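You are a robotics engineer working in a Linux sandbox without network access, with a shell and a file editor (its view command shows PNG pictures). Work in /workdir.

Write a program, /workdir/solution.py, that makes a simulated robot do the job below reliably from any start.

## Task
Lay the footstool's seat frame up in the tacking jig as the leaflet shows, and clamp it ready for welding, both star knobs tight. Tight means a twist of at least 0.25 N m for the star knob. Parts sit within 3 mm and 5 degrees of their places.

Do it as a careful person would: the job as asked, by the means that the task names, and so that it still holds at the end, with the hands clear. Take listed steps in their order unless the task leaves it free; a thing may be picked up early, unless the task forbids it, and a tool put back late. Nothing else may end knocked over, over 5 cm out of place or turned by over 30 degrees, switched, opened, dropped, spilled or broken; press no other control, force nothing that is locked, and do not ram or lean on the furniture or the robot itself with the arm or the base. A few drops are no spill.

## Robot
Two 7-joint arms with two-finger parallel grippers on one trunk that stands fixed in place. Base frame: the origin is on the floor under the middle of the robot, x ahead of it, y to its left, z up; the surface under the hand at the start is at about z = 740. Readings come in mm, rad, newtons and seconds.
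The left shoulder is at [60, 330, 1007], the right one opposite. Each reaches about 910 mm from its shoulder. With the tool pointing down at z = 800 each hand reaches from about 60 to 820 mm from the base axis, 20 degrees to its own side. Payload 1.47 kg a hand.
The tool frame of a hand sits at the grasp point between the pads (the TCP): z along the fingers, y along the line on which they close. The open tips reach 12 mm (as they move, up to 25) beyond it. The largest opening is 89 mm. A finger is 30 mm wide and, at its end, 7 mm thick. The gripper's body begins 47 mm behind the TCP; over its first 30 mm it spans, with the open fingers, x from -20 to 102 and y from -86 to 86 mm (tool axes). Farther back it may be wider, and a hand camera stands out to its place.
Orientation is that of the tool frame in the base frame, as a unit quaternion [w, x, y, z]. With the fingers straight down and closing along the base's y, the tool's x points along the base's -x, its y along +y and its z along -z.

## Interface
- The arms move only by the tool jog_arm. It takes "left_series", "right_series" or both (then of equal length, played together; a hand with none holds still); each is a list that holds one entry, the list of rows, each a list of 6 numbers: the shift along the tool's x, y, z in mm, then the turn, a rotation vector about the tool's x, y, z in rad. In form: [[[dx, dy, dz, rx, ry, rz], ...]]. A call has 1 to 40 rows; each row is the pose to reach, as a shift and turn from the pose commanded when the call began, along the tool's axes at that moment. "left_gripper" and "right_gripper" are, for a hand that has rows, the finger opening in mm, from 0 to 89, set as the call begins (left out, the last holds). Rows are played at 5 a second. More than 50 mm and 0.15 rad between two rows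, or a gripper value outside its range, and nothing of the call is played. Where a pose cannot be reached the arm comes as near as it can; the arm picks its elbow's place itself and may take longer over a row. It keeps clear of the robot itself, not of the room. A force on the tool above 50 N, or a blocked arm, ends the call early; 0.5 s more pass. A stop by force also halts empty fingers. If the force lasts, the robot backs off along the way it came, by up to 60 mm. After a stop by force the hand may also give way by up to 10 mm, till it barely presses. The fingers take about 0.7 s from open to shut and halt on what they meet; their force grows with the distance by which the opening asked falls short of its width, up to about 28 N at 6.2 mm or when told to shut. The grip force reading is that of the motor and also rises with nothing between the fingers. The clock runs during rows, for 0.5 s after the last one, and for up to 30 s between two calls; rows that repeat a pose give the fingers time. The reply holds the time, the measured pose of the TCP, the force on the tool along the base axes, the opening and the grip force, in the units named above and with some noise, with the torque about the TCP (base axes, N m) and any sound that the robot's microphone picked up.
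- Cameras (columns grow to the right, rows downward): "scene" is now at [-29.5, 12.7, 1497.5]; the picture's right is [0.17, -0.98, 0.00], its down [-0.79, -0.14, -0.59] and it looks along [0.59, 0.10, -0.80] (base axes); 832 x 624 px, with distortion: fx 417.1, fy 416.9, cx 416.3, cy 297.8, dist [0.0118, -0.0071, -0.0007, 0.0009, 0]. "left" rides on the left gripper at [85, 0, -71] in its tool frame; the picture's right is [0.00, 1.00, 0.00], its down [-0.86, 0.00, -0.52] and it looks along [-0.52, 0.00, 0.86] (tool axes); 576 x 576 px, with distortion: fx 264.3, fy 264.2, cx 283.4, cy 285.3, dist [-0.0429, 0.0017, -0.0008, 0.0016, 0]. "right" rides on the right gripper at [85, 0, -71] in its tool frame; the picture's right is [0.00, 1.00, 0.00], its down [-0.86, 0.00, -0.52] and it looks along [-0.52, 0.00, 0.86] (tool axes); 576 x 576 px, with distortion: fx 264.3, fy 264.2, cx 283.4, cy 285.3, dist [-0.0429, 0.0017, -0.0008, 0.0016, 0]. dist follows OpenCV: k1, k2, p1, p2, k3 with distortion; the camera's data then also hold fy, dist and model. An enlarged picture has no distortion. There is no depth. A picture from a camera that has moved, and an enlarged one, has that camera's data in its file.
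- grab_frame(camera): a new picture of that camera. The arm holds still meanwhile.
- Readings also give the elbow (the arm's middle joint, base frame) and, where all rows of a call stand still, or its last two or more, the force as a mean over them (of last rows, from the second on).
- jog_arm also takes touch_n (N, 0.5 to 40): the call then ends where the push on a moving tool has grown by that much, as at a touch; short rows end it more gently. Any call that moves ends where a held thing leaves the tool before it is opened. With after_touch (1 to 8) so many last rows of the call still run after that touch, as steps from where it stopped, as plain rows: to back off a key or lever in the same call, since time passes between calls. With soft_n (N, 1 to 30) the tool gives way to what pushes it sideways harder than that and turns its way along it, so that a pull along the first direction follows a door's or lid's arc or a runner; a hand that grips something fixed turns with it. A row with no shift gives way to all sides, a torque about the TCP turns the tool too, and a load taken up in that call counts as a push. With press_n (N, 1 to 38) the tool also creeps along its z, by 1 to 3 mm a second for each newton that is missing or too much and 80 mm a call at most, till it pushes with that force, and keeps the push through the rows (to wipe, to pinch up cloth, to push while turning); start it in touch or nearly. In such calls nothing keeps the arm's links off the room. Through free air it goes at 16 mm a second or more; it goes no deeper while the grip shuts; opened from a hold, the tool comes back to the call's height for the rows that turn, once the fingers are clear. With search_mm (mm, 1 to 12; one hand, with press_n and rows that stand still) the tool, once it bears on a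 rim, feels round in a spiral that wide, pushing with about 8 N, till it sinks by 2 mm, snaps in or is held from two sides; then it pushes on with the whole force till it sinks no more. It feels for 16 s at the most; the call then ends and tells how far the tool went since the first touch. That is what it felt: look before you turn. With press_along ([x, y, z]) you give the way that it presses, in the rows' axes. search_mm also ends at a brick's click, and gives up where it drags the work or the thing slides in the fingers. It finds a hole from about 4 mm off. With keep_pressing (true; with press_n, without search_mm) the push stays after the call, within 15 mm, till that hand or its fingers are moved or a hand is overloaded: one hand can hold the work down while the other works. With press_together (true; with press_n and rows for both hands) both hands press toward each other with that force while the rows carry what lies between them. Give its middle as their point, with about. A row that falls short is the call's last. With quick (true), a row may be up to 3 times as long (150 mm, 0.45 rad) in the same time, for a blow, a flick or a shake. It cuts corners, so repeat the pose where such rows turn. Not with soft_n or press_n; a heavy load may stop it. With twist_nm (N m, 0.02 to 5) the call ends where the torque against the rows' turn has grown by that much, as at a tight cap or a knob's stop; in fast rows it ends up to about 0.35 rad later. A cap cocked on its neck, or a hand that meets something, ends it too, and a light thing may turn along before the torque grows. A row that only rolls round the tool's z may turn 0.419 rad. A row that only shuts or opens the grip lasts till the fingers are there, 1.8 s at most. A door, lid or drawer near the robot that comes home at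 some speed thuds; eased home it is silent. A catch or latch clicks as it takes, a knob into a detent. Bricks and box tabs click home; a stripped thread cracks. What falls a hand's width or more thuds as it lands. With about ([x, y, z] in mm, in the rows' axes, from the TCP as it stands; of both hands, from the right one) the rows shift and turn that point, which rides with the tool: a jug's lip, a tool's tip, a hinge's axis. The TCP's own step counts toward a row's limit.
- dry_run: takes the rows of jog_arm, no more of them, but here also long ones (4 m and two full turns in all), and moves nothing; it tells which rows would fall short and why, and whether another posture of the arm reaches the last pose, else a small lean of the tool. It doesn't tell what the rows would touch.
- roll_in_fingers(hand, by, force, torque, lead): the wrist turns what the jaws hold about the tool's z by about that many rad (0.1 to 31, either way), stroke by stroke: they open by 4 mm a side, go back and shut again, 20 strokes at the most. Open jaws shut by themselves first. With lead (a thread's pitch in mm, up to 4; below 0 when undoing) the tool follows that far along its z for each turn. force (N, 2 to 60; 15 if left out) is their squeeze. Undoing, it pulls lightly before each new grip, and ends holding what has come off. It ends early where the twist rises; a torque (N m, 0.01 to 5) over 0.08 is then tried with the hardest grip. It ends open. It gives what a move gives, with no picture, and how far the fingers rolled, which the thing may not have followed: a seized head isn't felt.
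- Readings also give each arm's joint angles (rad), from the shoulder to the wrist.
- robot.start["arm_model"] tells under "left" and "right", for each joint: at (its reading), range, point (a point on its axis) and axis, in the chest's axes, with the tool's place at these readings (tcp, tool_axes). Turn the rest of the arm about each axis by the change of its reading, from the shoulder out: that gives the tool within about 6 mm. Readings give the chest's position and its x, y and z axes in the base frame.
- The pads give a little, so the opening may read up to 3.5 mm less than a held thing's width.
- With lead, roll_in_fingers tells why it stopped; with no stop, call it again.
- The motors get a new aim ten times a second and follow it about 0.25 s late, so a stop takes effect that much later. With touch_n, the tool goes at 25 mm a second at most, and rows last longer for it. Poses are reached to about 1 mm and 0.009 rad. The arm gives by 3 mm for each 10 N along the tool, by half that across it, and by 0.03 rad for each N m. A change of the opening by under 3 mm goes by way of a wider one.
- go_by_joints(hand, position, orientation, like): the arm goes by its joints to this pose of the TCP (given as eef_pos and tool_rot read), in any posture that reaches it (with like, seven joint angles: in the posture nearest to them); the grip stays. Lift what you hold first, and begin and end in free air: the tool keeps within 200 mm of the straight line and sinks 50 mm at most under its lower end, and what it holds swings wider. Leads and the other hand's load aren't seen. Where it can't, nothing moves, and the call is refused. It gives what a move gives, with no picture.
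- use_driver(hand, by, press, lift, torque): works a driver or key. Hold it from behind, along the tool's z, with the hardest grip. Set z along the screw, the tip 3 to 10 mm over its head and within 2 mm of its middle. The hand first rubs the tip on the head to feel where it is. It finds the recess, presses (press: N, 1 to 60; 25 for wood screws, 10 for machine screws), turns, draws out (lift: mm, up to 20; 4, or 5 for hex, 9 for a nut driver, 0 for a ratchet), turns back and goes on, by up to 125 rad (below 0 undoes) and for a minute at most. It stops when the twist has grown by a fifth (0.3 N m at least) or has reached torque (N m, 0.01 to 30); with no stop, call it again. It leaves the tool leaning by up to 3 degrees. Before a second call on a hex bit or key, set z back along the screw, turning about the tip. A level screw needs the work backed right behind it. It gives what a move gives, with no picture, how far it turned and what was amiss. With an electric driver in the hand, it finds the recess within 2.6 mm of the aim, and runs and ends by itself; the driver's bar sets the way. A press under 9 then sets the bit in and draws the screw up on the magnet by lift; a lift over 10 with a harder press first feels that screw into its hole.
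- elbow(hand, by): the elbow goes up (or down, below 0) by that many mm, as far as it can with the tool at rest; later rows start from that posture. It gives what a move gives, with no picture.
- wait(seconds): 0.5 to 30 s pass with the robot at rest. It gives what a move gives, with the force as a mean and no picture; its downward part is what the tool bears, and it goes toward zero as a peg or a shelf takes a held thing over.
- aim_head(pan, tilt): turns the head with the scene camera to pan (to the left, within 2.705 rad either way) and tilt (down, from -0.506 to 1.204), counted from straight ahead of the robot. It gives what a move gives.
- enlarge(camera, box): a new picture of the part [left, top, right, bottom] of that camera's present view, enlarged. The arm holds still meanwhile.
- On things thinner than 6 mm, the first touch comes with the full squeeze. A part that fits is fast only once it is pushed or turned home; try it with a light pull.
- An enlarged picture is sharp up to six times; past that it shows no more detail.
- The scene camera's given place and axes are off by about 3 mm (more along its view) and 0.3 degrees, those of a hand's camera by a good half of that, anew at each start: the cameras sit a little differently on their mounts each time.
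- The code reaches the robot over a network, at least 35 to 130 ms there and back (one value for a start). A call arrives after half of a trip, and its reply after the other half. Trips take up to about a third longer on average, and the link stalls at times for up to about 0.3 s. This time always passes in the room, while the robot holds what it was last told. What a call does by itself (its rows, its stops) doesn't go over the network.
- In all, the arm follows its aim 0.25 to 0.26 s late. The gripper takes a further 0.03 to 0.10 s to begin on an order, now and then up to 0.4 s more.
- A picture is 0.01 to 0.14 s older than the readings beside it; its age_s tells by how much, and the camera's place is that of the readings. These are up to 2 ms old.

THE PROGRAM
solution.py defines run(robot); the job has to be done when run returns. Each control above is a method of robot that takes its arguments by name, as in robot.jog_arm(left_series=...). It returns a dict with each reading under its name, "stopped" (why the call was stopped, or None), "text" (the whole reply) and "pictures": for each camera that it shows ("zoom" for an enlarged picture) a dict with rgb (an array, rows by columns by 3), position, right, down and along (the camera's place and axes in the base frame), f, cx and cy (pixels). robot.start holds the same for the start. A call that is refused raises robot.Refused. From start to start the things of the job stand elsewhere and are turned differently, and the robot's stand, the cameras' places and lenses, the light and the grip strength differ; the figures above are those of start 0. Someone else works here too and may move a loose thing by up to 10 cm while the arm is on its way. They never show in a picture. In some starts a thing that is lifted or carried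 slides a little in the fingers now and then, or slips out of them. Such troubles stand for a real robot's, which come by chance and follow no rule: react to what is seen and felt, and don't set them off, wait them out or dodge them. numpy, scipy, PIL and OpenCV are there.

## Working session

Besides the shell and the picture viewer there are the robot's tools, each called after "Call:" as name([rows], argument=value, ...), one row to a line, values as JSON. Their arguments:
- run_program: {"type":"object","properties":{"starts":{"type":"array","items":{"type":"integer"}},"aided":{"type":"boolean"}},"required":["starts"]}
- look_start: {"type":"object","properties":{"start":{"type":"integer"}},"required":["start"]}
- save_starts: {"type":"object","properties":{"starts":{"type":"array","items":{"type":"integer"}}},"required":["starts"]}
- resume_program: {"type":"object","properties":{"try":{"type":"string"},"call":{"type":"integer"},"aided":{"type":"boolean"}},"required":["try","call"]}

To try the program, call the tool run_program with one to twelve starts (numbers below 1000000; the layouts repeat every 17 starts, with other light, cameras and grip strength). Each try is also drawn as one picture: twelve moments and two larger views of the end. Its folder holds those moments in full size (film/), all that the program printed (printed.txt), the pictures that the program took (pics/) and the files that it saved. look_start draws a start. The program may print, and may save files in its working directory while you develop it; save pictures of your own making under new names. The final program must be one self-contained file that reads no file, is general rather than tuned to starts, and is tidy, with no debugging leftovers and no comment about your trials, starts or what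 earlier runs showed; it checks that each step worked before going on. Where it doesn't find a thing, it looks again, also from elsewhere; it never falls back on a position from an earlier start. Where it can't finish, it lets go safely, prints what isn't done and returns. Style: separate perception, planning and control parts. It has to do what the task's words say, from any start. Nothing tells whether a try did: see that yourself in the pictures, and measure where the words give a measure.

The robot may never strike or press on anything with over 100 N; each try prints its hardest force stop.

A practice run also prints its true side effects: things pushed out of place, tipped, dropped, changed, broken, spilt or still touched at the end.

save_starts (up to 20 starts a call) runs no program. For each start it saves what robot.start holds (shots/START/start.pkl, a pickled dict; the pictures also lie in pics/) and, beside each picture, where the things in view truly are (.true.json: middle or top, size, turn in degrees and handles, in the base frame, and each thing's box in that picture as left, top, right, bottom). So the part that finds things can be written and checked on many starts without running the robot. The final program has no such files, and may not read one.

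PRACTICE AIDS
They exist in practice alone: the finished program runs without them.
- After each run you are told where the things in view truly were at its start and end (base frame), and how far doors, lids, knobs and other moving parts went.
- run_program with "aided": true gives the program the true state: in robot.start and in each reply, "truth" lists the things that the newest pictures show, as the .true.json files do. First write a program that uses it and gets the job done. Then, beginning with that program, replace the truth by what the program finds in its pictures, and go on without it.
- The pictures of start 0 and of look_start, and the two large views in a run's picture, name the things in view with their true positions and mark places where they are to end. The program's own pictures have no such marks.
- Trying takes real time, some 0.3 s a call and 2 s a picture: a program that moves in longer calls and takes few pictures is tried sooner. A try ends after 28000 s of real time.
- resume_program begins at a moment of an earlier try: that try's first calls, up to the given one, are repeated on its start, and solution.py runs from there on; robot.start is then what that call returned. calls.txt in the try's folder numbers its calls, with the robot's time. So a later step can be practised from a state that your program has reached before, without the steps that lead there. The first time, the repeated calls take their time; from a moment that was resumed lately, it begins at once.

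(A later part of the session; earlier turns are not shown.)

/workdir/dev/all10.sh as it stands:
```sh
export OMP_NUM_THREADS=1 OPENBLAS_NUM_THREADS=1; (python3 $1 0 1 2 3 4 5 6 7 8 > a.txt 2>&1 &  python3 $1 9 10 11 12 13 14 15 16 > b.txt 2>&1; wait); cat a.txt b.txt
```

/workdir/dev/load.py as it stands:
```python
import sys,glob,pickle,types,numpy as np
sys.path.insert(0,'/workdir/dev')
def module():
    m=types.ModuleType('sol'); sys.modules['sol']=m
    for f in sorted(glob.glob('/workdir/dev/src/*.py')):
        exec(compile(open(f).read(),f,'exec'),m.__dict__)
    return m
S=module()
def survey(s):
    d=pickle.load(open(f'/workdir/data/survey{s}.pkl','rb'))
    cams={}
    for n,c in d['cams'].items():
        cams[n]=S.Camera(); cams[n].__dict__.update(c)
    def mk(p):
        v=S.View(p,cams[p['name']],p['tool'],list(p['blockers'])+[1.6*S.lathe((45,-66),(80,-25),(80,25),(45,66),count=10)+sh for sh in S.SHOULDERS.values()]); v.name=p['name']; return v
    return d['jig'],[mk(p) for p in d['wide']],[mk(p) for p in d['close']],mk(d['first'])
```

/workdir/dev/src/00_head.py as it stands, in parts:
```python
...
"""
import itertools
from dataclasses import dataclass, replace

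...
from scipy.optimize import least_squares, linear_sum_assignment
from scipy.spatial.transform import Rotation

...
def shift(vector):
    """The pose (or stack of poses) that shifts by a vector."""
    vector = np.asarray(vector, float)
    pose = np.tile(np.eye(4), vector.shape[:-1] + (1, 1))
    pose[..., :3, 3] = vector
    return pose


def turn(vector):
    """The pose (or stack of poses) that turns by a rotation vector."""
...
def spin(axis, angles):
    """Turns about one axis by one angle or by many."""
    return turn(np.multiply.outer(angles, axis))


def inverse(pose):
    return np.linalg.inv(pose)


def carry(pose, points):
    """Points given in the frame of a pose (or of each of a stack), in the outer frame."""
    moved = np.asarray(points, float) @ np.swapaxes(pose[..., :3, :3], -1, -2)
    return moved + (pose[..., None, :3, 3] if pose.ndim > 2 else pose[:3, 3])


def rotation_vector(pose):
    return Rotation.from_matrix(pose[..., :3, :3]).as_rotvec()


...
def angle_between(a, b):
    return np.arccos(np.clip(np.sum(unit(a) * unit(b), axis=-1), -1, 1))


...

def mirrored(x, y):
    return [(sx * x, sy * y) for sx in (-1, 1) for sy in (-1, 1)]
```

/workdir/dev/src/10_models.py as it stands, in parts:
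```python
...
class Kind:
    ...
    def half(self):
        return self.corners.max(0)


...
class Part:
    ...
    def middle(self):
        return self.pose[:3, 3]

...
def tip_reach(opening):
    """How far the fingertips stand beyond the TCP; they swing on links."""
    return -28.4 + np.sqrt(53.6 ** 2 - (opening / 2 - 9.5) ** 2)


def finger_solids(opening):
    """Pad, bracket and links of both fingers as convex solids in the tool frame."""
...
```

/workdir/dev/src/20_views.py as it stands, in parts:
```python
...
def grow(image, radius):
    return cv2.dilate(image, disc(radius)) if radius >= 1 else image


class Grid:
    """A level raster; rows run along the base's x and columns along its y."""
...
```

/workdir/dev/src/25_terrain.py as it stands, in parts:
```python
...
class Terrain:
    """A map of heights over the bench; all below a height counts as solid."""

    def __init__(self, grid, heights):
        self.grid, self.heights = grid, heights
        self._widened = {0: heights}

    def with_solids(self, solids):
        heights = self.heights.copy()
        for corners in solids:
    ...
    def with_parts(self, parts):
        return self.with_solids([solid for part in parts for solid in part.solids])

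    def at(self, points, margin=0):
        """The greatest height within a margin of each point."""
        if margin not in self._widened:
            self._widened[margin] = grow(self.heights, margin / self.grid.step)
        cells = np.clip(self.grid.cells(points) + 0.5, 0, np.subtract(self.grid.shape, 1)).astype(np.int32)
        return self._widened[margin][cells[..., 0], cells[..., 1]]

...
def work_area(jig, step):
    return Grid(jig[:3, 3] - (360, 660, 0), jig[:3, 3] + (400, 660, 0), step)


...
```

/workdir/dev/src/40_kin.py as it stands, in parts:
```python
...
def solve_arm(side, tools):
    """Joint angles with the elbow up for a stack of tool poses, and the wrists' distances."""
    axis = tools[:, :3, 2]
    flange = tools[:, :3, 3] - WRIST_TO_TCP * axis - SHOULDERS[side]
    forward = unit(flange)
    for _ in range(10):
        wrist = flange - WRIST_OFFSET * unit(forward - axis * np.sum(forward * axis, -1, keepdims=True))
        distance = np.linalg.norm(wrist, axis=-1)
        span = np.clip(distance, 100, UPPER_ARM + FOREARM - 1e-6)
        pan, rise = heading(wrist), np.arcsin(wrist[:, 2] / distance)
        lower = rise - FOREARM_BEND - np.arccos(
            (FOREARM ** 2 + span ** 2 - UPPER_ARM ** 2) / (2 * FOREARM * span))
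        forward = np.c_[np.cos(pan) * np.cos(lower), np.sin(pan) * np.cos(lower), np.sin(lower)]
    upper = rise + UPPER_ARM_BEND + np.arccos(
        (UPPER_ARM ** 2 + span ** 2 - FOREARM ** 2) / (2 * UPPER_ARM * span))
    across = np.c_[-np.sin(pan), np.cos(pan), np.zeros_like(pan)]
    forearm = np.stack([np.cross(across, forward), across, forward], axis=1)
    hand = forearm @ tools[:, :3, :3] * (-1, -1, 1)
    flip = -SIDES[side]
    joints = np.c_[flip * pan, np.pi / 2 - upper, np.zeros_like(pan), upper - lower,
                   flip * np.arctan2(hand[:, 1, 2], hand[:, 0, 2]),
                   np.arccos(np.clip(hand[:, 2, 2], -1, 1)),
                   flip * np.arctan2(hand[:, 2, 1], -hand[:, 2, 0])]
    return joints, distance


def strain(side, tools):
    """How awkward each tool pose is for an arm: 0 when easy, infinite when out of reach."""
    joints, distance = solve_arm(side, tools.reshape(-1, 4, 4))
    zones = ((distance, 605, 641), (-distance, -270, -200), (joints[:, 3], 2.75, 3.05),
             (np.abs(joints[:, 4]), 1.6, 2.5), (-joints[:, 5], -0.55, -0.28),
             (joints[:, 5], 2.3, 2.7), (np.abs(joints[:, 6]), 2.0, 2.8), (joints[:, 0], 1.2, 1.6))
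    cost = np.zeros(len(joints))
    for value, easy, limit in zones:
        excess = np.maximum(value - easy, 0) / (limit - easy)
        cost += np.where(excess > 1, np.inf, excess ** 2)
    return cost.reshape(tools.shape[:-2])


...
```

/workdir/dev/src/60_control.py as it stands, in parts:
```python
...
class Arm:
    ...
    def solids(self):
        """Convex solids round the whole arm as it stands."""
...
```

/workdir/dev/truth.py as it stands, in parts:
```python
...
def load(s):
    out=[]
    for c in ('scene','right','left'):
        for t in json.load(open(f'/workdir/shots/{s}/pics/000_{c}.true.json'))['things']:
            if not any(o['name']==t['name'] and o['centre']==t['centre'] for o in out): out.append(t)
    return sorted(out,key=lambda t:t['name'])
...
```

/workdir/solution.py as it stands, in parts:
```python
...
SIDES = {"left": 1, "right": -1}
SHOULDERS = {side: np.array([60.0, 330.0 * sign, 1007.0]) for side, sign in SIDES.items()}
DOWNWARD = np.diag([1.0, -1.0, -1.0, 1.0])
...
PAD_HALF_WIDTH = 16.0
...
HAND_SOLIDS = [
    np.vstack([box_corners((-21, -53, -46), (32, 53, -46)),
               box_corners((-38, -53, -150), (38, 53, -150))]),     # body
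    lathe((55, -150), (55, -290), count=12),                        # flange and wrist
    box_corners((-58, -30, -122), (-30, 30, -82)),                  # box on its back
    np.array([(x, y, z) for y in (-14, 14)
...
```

View /workdir/dev/m.png

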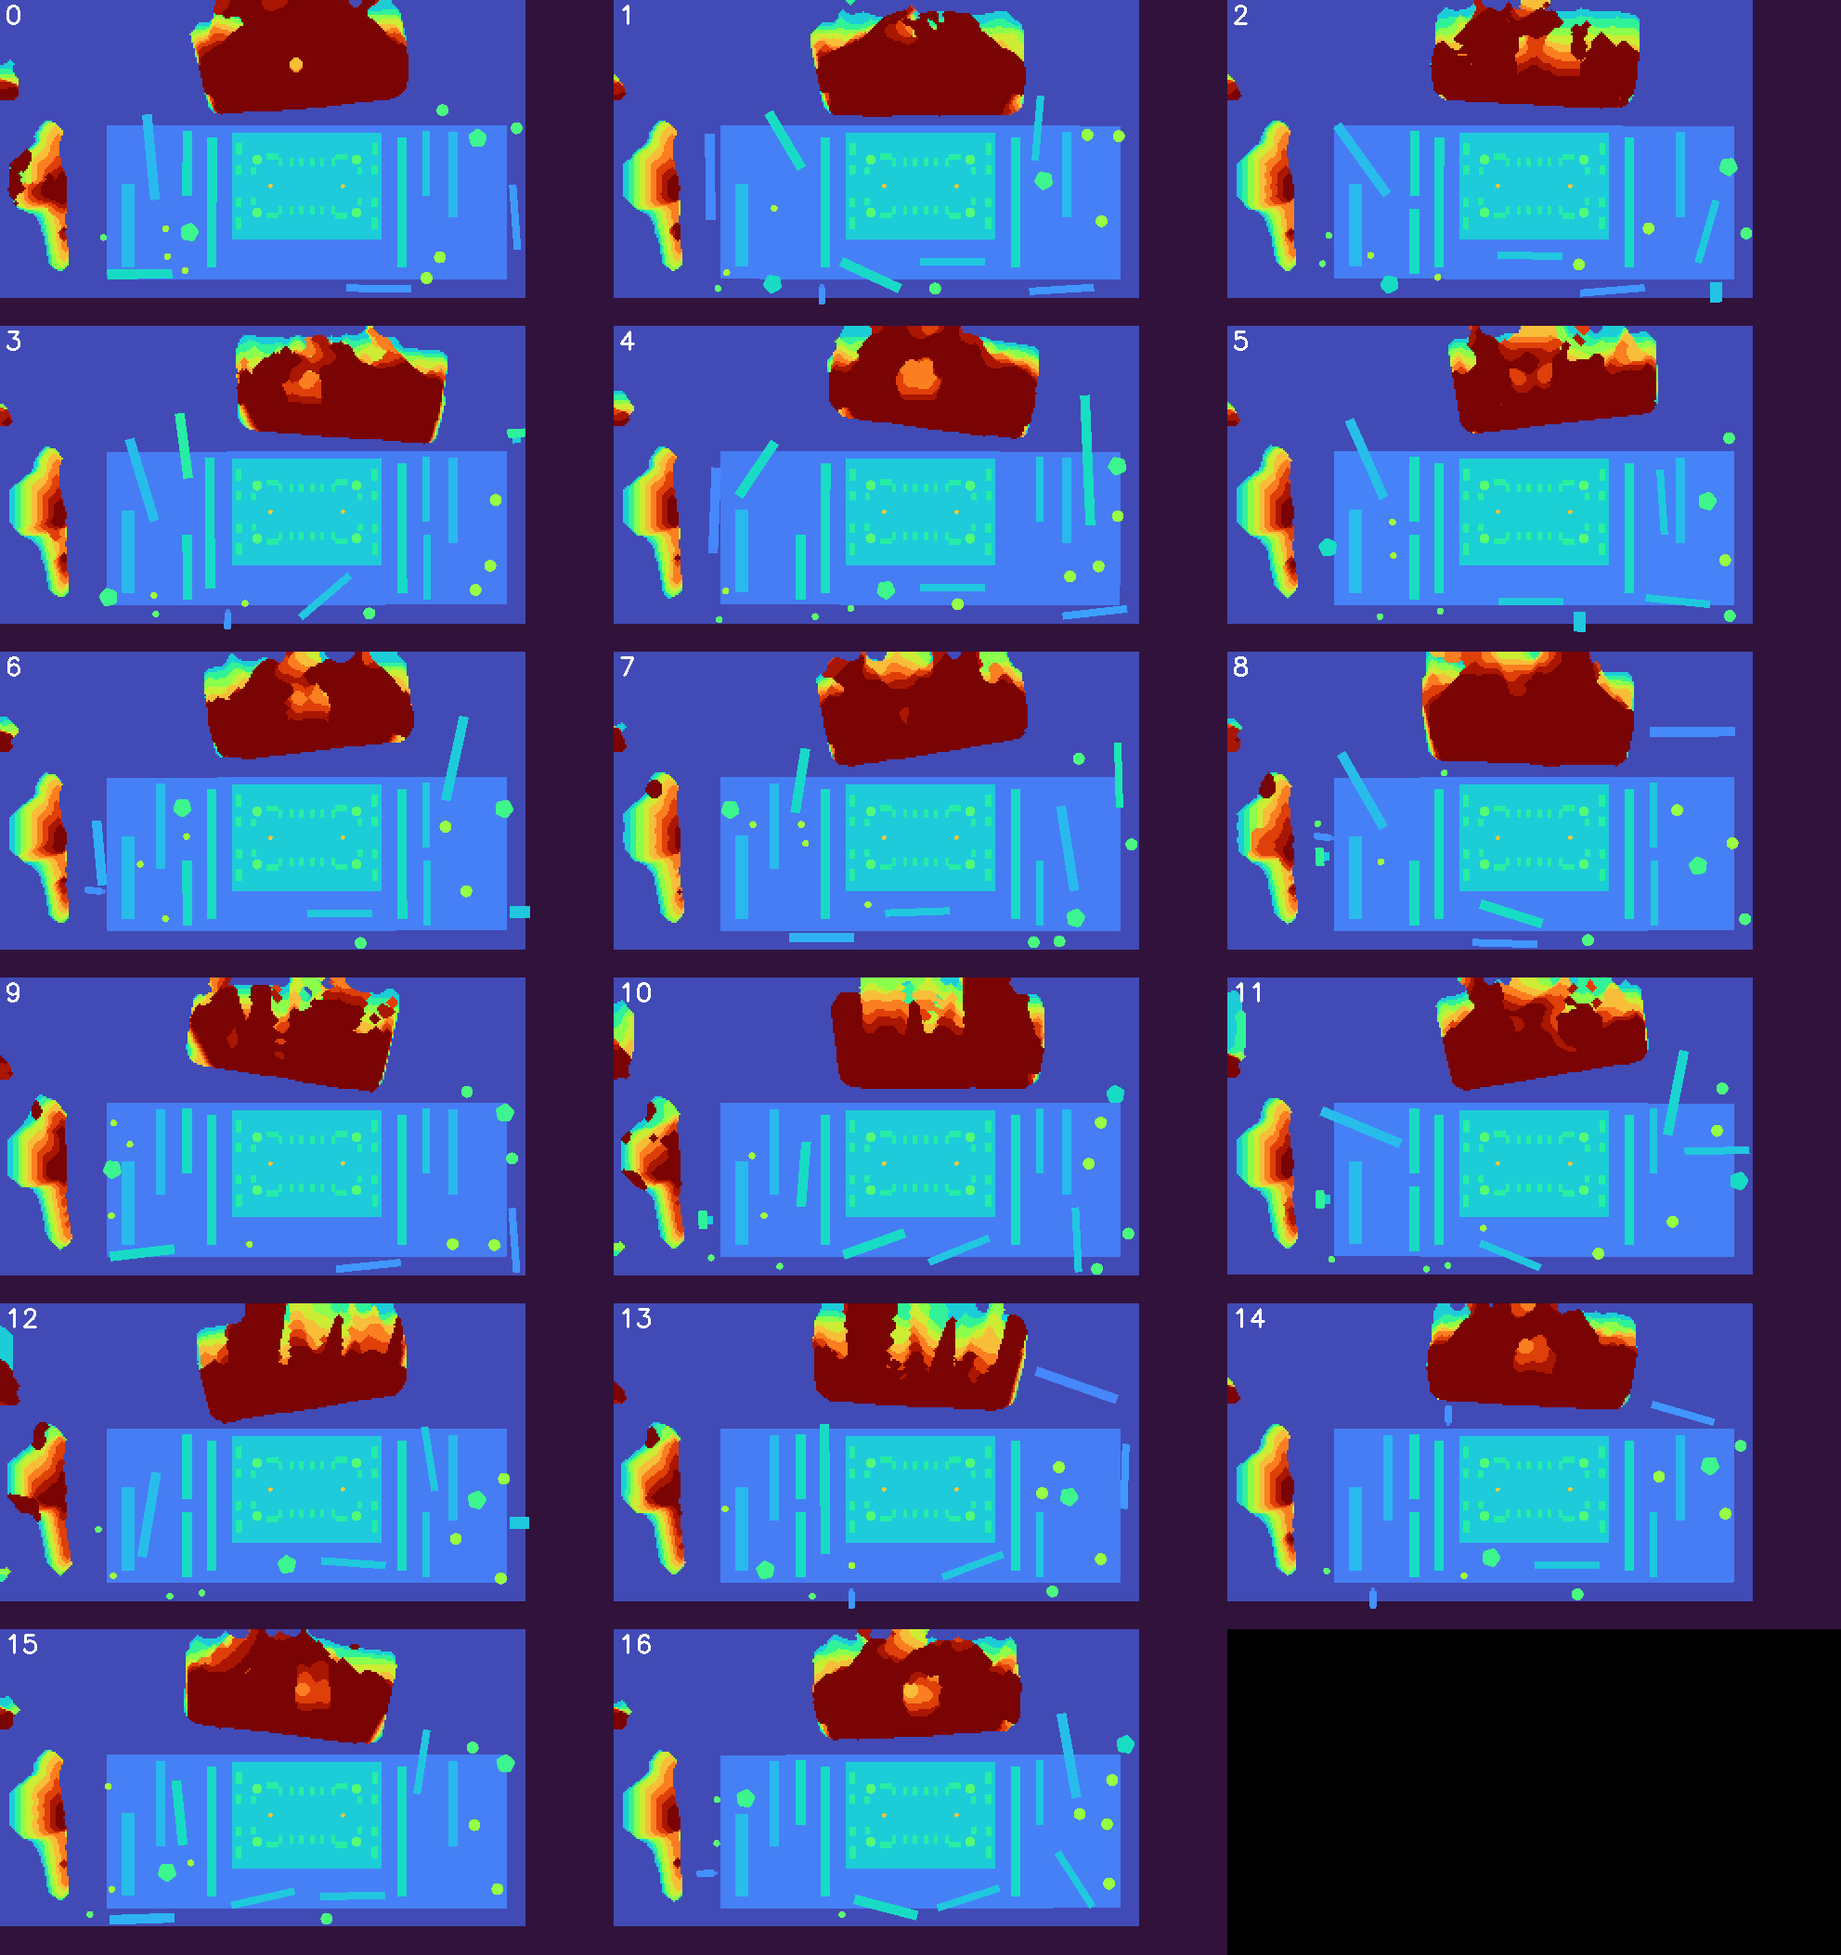

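```bash
cd /workdir/dev && python3 - <<'E'
p='src/00_head.py'; s=open(p).read()
s=s.replace("import itertools\n","import functools\nimport itertools\n").replace("from scipy.spatial.transform","from scipy.spatial import ConvexHull\nfrom scipy.spatial.transform")
s=s.replace('''def mirrored(''','''def skin(solids, spacing):
    """Points spread over the faces of convex solids."""
    points = list(solids)
    for corners in solids:
        for triangle in corners[ConvexHull(corners).simplices]:
            count = int(np.linalg.norm(triangle - np.roll(triangle, 1, 0), axis=1).max() * 2 / spacing) + 1
            a, b = np.triu_indices(count + 1)
            points.append(np.c_[a, b - a, count - b] @ triangle / count)
    points = np.vstack(points)
    return points[np.unique(np.round(points / spacing), axis=0, return_index=True)[1]]


def mirrored(''')
open(p,'w').write(s)
p='src/25_terrain.py'; s=open(p).read()
s=s.replace('''            self._widened[margin] = grow(self.heights, margin / self.grid.step)
''','''            coarse = 1 if margin < 8 else 3
            pooled = cv2.dilate(self.heights, np.ones((coarse, coarse), np.uint8))
            pooled = grow(pooled[coarse // 2::coarse, coarse // 2::coarse], margin / coarse)
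            self._widened[margin] = np.pad(pooled.repeat(coarse, 0).repeat(coarse, 1), (0, 3), "edge")
''').replace("A map of heights over the bench;","A map of heights over the bench in 1 mm cells;")
open(p,'w').write(s)
p='src/40_kin.py'; s=open(p).read()
s=s.replace('''for a stack of tool poses, and the wrists' distances."""''','''for a stack of tool poses; also the wrists and forearms."""''')
s=s.replace("    return joints, distance\n","    return joints, wrist + SHOULDERS[side], forward\n")
s=s.replace('''    joints, distance = solve_arm(side, tools.reshape(-1, 4, 4))
''','''    joints, wrists, _ = solve_arm(side, tools.reshape(-1, 4, 4))
    distance = np.linalg.norm(wrists - SHOULDERS[side], axis=1)
''')
open(p,'w').write(s)
E
cat > src/50_plan.py <<'E'


# =============================================================================
# Planning: grasps, places and routes
# =============================================================================

HOVER = 60.0            # the hand comes down and goes up again this far, straight
RELEASE_GAP = 2.2       # how far each finger opens from a part that has been placed
MAX_LEAN = np.radians(72)
FINGER_MARGINS = ((1, 1.0, np.inf), (3, 1.0, 0.5), (7, 1.0, 0.3))    # (aside, below, cost if nearer)
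HAND_MARGINS = ((10, 3.0, np.inf), (22, 10.0, 0.6))


@dataclass
class Move:
    """One arm takes a part and sets it down again."""
    side: str
    part: Part
    pick: np.ndarray        # the tool's pose at the grasp
    opening: float          # of the jaws on the way there
    held: np.ndarray        # the part's pose in the tool's frame
    target: np.ndarray      # the part's pose as it is let go
    cost: float
    place: int = None       # the place in the jig, if that is where it goes


@functools.cache
def hand_points(*openings):
    """Points on the fingers at some openings, and sparser ones on the rest of the hand."""
    fingers = [finger_solids(opening) for opening in openings]
    return (skin([solid for solids in fingers for solid in solids[:2] + solids[4:6]], 4.5),
            skin(HAND_SOLIDS + fingers[0][2:4] + fingers[0][6:], 14.0))


def nearness(terrain, points, margins):
    """The cost of how near sets of points come to the terrain."""
    cost = np.zeros(len(points))
    for aside, below, penalty in margins:
        live = np.isfinite(cost)
        cost[live] += np.where((points[live, :, 2] - terrain.at(points[live], aside)).min(1) < below,
                               penalty, 0)
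    return cost


def crowding(side, tools, openings, terrain, hand_terrain=None):
    """The cost of how near fingers, hand and forearm come to things; infinite if they would touch."""
    fingers, hand = hand_points(*openings)
    _, wrists, forearms = solve_arm(side, tools)
    arm = wrists[:, None] - forearms[:, None] * np.array([0, 70, 140, 210])[:, None]
    cost = nearness(terrain, arm, ((60, 65.0, np.inf), (60, 90.0, 0.6)))
    for points, ground, margins in ((hand, hand_terrain or terrain, HAND_MARGINS),
                                    (fingers, terrain, FINGER_MARGINS)):
        live = np.isfinite(cost)
        cost[live] += nearness(ground, carry(tools[live], points), margins)
    return cost


def effort(side, tools):
    """The cost of holding the tool at some poses, and above them."""
    flat = tools.reshape(-1, 4, 4)
    lean = angle_between(flat[:, :3, 2], -Z)
    cost = np.where(lean < MAX_LEAN, 1.2 * lean ** 2, np.inf)
    for lift in (0, HOVER):
        live = np.isfinite(cost)
        cost[live] += strain(side, shift(lift * Z) @ flat[live])
    return cost.reshape(tools.shape[:-2])


def cheapest(costs, surcharge):
    """The index and size of the least cost plus surcharge; surcharges are slow, so they are put off."""
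    order = np.argsort(costs)[:np.isfinite(costs).sum()]
    best = (None, np.inf)
    for start in range(0, len(order), 60):
        batch = order[start:start + 60]
        if costs[batch[0]] >= best[1]:
            break
        totals = costs[batch] + surcharge(batch)
        if totals.min() < best[1]:
            best = (batch[totals.argmin()], totals.min())
    return best


@functools.cache
def grasps(kind, lying):
    """Ways to hold a part that rests level: tool poses, the middles of their contact, and costs.

    The frame lies in the part's middle, with z up and with x along a part that lies.
    """
    solid = carry(LYING if lying else UPRIGHT, kind.pieces[0][0])
    low, high = solid.min(0), solid.max(0)
    tip = tip_reach(kind.width)
    pad = np.array([(x, 0, tip - z) for x in np.arange(-15.5, 16) for z in np.arange(0.5, 38)])
    standing = not (kind.is_rod or lying)
    found = []
    for tilt in np.radians(np.arange(-70, 71, 10 if kind.is_rod or standing else 5)):
        tool = DOWNWARD @ turn(tilt * Y)
        points = carry(tool, pad)
        if standing:
            anchor = carry(tool, (0, 0, tip - 10))
            shifts = [(high[2] - depth) * Z - anchor for depth in (2, 6, 10, 15, 20)]
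        elif kind.is_rod:
            shifts = [(low[2] + rise - points[:, 2].min()) * Z for rise in (2.2, 5, 8.5, 12.2)]
        else:
            shifts = [(-depth - points[:, 2].min()) * Z for depth in (4.8, 7.5, 10, 14) if depth < -low[2] - 2]
        for move in shifts:
            x, _, z = (points + move).T
            band = np.abs(x) < 1 if standing else z < high[2] if kind.is_rod else np.abs(z) < 1
            band &= (z < high[2] - 1) & (z > low[2])
            if not band.any():
                continue
            reach = [0] if standing else [0, 0.2, 0.4, 0.6, 0.75] if kind.is_rod else [0, 0.3, 0.6]
            for offset in np.unique(np.outer(reach, (-1, 1))) * (high[0] - low[0]) / 2:
                along = 0 if standing else (low[0] + high[0]) / 2 + offset - x[band].mean()
                size = np.sum(band & (x + along > low[0]) & (x + along < high[0]))
                cost = ((170 if kind.is_rod else 22) / max(size, 1)) ** 2 + (offset / 45) ** 2
                if size >= (70 if kind.is_rod else 18):
                    found.append((shift(move + along * X) @ tool, offset * X, cost))
    tools, middles, costs = map(np.array, zip(*found))
    if standing:
        return tools, middles, costs
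    return np.vstack([tools, tools @ turn(np.pi * Z)]), np.vstack([middles] * 2), np.tile(costs, 2)


def plan_picks(side, part, terrain, twist=0.0):
    """The grasps with which an arm can take a part: tool poses, held poses, openings and costs.

    With a twist the jaws come down askew over a rod and turn it as they shut, which reaches farther.
    """
    kind = part.kind
    frame = part.pose @ inverse(LYING) if part.is_lying else part.pose
    tools, middles, costs = grasps(kind, part.is_lying)
    count = 1 if kind.is_rod or part.is_lying else 10 if kind is KNOB else 24
    turns = shift(middles) @ turn(twist * Z) @ shift(-middles)
    tools = frame @ spin(Z, np.arange(count) * 2 * np.pi / count) @ (turns @ tools)[:, None]
    poses = frame @ turns @ inverse(frame) @ part.pose
    costs = costs[:, None] + effort(side, tools) + 4 * abs(twist)
    if twist:
        underside = skin([kind.corners], 8.0)
        for share in (0.3, 0.6, 1.0):
            swept = frame @ shift(middles) @ turn(share * twist * Z) @ shift(-middles)
            costs += nearness(terrain, carry(swept, underside), ((7, -3.0, np.inf),))[:, None]
    span = (kind.width + 2 * PAD_HALF_WIDTH * abs(np.sin(twist))) / np.cos(twist)
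    choices, live = (round(span + 10), round(span + 5)), np.isfinite(costs)
    totals, with_part = np.full((2, *costs.shape), np.inf), terrain.with_parts([part])
    for total, opening, extra in zip(totals, choices, (0.0, 0.6)):
        total[live] = costs[live] + extra + crowding(side, tools[live], (opening, kind.width), terrain,
                                                     with_part if kind.is_rod else None)
    yaw = totals.min(0).argmin(1)
    rows = np.flatnonzero(np.isfinite(totals.min((0, 2))))
    tools, totals = tools[rows, yaw[rows]], totals[:, rows, yaw[rows]]
    return tools, inverse(tools) @ poses[rows], np.array(choices)[totals.argmin(0)], totals.min(0)


def seatings(kind, goal):
    """The poses in which a part may be let go so that it ends at a goal, and their costs."""
    count = 2 if kind.is_rod else 24
    poses = goal @ spin(Z, np.arange(count) * 2 * np.pi / count)
    if kind.reversible and not kind.is_rod:
        poses = np.vstack([poses, poses @ turn(np.pi * Y)])
    if kind is not LONG_TUBE:
        return poses, np.zeros(len(poses))
    # A long tube may be set down on one edge, from which it drops flat: that reaches farther.
    rolls = np.radians([0, -3, 3, -6, 6, -9, 9, -12, 12])
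    edges = shift(np.c_[0 * rolls, -np.sign(rolls) * 9, np.full(len(rolls), -10)])
    rolled = poses[:, None] @ edges @ spin(X, rolls) @ inverse(edges)
    return rolled.reshape(-1, 4, 4), np.tile((rolls / 0.09) ** 2, count)


def plan_move(side, part, picks, goal, terrain, place=None):
    """The best of some picks that also lets the arm set the part down at a goal; or None."""
    tools, held, openings, pick_costs = picks
    targets, target_costs = seatings(part.kind, goal)
    releases = targets @ inverse(held)[:, None]
    costs = pick_costs[:, None] + target_costs + effort(side, releases)
    if part.kind is KNOB and place is not None:
        costs[angle_between(releases[..., :3, 2], -Z) > 0.03] = np.inf
    width = part.kind.width
    index, cost = cheapest(costs.ravel(), lambda batch: crowding(
        side, releases.reshape(-1, 4, 4)[batch], (width + 2 * RELEASE_GAP, width), terrain))
    if index is None:
        return None
    row, column = divmod(index, len(targets))
    return Move(side, part, tools[row], float(openings[row]), held[row], targets[column], cost, place)


class Planner:
    """Chooses the next move toward having all parts of one kind in their places."""

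    def __init__(self, jig, ground, parts):
        self.jig, self.ground, self.parts = jig, ground, parts
        self.around = functools.cache(self.around)
        self.picks = functools.cache(self.picks)

    def around(self, part):
        """The terrain without a part."""
        return self.ground.with_parts([other for other in self.parts if other is not part])

    def picks(self, side, part, twisting):
        twists = np.radians([-45, -30, -15, 15, 30, 45]) if twisting else [0.0]
        found = [plan_picks(side, part, self.around(part), twist) for twist in twists]
        return tuple(map(np.concatenate, zip(*found)))

    def move(self, part, goal, place=None, twisting=False):
        """The best move of a part to a goal by either arm; or None."""
        moves = [plan_move(side, part, picks, goal, self.around(part), place) for side in SIDES
                 if len((picks := self.picks(side, part, twisting))[0])]
        return min(filter(None, moves), key=lambda move: move.cost, default=None)

    def stopovers(self, part, free):
        """Poses in which a part can wait for a new grasp: a pin in a hole, the rest on clear ground."""
        kind, terrain = part.kind, self.around(part)
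        if kind is PIN:
            return [(self.jig @ kind.places[place], place) for place in free]
        underside = skin([kind.corners], 8.0)
        spots = carry(self.jig, Grid((-170, -380), (100, 380), 20.0).points(0.0)).reshape(-1, 3)
        spots[:, 2] = terrain.at(spots) + kind.half[2]
        yaws = np.arange(0, np.pi, np.pi / 4) if kind.is_rod else np.zeros(1)
        poses = (shift(spots)[:, None] @ spin(Z, yaws)).reshape(-1, 4, 4)
        points, floors = carry(poses, underside), poses[:, 2, 3] - kind.half[2]
        clear = (np.abs(floors - BOARD_Z) < 3) & (terrain.at(points, 10).max(1) < floors + 1) \
            & (terrain.at(points).min(1) > floors - 1)
        poses = poses[clear]
        tightness = (terrain.at(points[clear], 22) > floors[clear, None] + 1).mean(1)
        chosen = []
        for index in np.argsort(tightness + np.linalg.norm(poses[:, :3, 3] - self.jig[:3, 3], axis=1) / 2000):
            if all(np.abs((poses[index] - other)[:3] * (70, 0, 0, 1)).max() > 45 for other in chosen):
                chosen.append(poses[index])
        return [(pose, None) for pose in chosen[:14]]

    def detour(self, part, place, free):
        """The first of two moves that take a part to a place by way of a stopover; or None."""
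        best = None
        for twisting in (False, True)[:1 + part.kind.is_rod]:
            for pose, stop in self.stopovers(part, [other for other in free if other != place]):
                first = self.move(part, pose, stop, twisting)
                if first is None or best and first.cost >= best.cost:
                    continue
                waiting = Part(part.kind, pose)
                others = [other for other in self.parts if other is not part]
                second = Planner(self.jig, self.ground, others + [waiting]).move(
                    waiting, self.jig @ part.kind.places[place], place)
                if second and (best is None or first.cost + second.cost < best.cost):
                    best = replace(first, cost=first.cost + second.cost)
            if best and best.cost < DETOUR_COST:
                break
        return best

    def next_move(self, kind):
        loose = [part for part in self.parts if part.kind is kind and part.place is None]
        taken = [part.place for part in self.parts if part.kind is kind]
        free = [place for place in range(len(kind.places)) if place not in taken]
        moves = [[self.move(part, self.jig @ kind.places[place], place) for place in free] for part in loose]
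        costs = np.array([[min(move.cost, DETOUR_COST) if move else DETOUR_COST + 1 for move in row]
                          for row in moves])
        pairs = sorted(zip(*linear_sum_assignment(costs ** 2)), key=lambda pair: costs[pair])
        hard = [pair for pair in pairs if costs[pair] >= DETOUR_COST]
        # Pins stop over in holes, so the hard ones go while holes are free; else they go last.
        for row, column in hard + pairs[:len(pairs) - len(hard)] if kind is PIN else pairs:
            move = moves[row][column]
            if costs[row, column] >= DETOUR_COST:
                options = filter(None, (move, self.detour(loose[row], free[column], free)))
                move = min(options, key=lambda option: option.cost, default=None)
            if move:
                return move
        return min(filter(None, sum(moves, [])), key=lambda move: move.cost, default=None)


DETOUR_COST = 7.0
E
cat > t18.py <<'E'
from dbg import *
import time
K={k.name:k for k in S.LEAFLET_ORDER}
def world(s):
    jig,h,bench=pickle.load(open(f'/workdir/data/terr{s}.pkl','rb'))
    parts=[S.Part(K[n],p,m) for n,p,m in pickle.load(open(f'/workdir/data/parts{s}.pkl','rb'))]
    return jig,parts,S.Terrain(S.work_area(jig,1.0),h.astype(np.float32))
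lean=lambda t:int(round(np.degrees(S.angle_between(t[:3,2],-S.Z))))
if __name__=='__main__':
  for s in map(int,sys.argv[1:]):
    jig,parts,ground=world(s); t0=time.time(); out=[]
    for kind in S.LEAFLET_ORDER:
        for it in range(8):
            loose=[p for p in parts if p.kind is kind and p.place is None]
            if not loose: break
            m=S.Planner(jig,ground,parts).next_move(kind)
            if m is None:
                out.append(f'**FAIL {kind.name} {[p.middle.round().tolist() for p in loose]}**')
                free=[i for i in range(len(kind.places)) if i not in [p.place for p in parts if p.kind is kind]]
                for p,i in zip(loose,free): p.pose=jig@kind.places[i]; p.place=i
                break
            rel=m.target@S.inverse(m.held)
            tw=np.degrees(S.rotation_vector(m.pick@m.held@S.inverse(m.part.pose))[2])
            if m.cost>4 or m.place is None: out.append(f"{kind.name.split()[0 if 'tube' in kind.name else 1]}{'L' if m.part.is_lying else ''}>{m.place} {m.side[0]} c{m.cost:.1f} {lean(m.pick)}/{lean(rel)}"+(f' tw{tw:.0f}' if abs(tw)>1 else ''))
            m.part.pose=m.target if m.place is None else jig@kind.places[m.place]; m.part.place=m.place
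    print(s,f'{time.time()-t0:.0f}s',' | '.join(out),flush=True)
E
bash all10.sh t18.py
```

```text
0 13s 
1 38s bar>0 l c4.6 10/10
2 13s socketL>3 l c4.1 55/35
3 10s **FAIL star knob [[754.0, -512.0, 758.0]]**
4 10s thin>0 l c5.0 21/20 | **FAIL clamp bar [[443.0, 434.0, 746.0]]**all10.sh: line 1:  2343 Killed                     python3 $1 9 10 11 12 13 14 15 16 > b.txt 2>&1
all10.sh: line 1:  2342 Killed                     python3 $1 0 1 2 3 4 5 6 7 8 > a.txt 2>&1
```

```bash
cd /workdir; ls dev dev/src; wc -l dev/src/*.py
```

```text
dev:
a.txt
all10.sh
b.txt
ba.py
ba14.pkl
ba2.py
ba3.py
base.py
build.sh
carve.py
collect.py
dbg.py
jig.png
kin0.py
leaf.png
load.py
m.png
med.npy
mont.py
scenes0.png
scenes12.png
scenes6.png
src
t1.py
t10.py
t11.py
t12.py
t13.py
t14.py
t15.py
t16.py
t17.py
t18.py
t2.py
t3.py
t4.py
t5.py
t6.py
t7.py
t8.py
t9.py
truth.py
vis.py

dev/src:
00_head.py
10_models.py
20_views.py
25_terrain.py
30_parts.py
40_kin.py
50_plan.py
60_control.py
  105 dev/src/00_head.py
  152 dev/src/10_models.py
  273 dev/src/20_views.py
   91 dev/src/25_terrain.py
  221 dev/src/30_parts.py
   94 dev/src/40_kin.py
  268 dev/src/50_plan.py
  134 dev/src/60_control.py
 1338 total
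```

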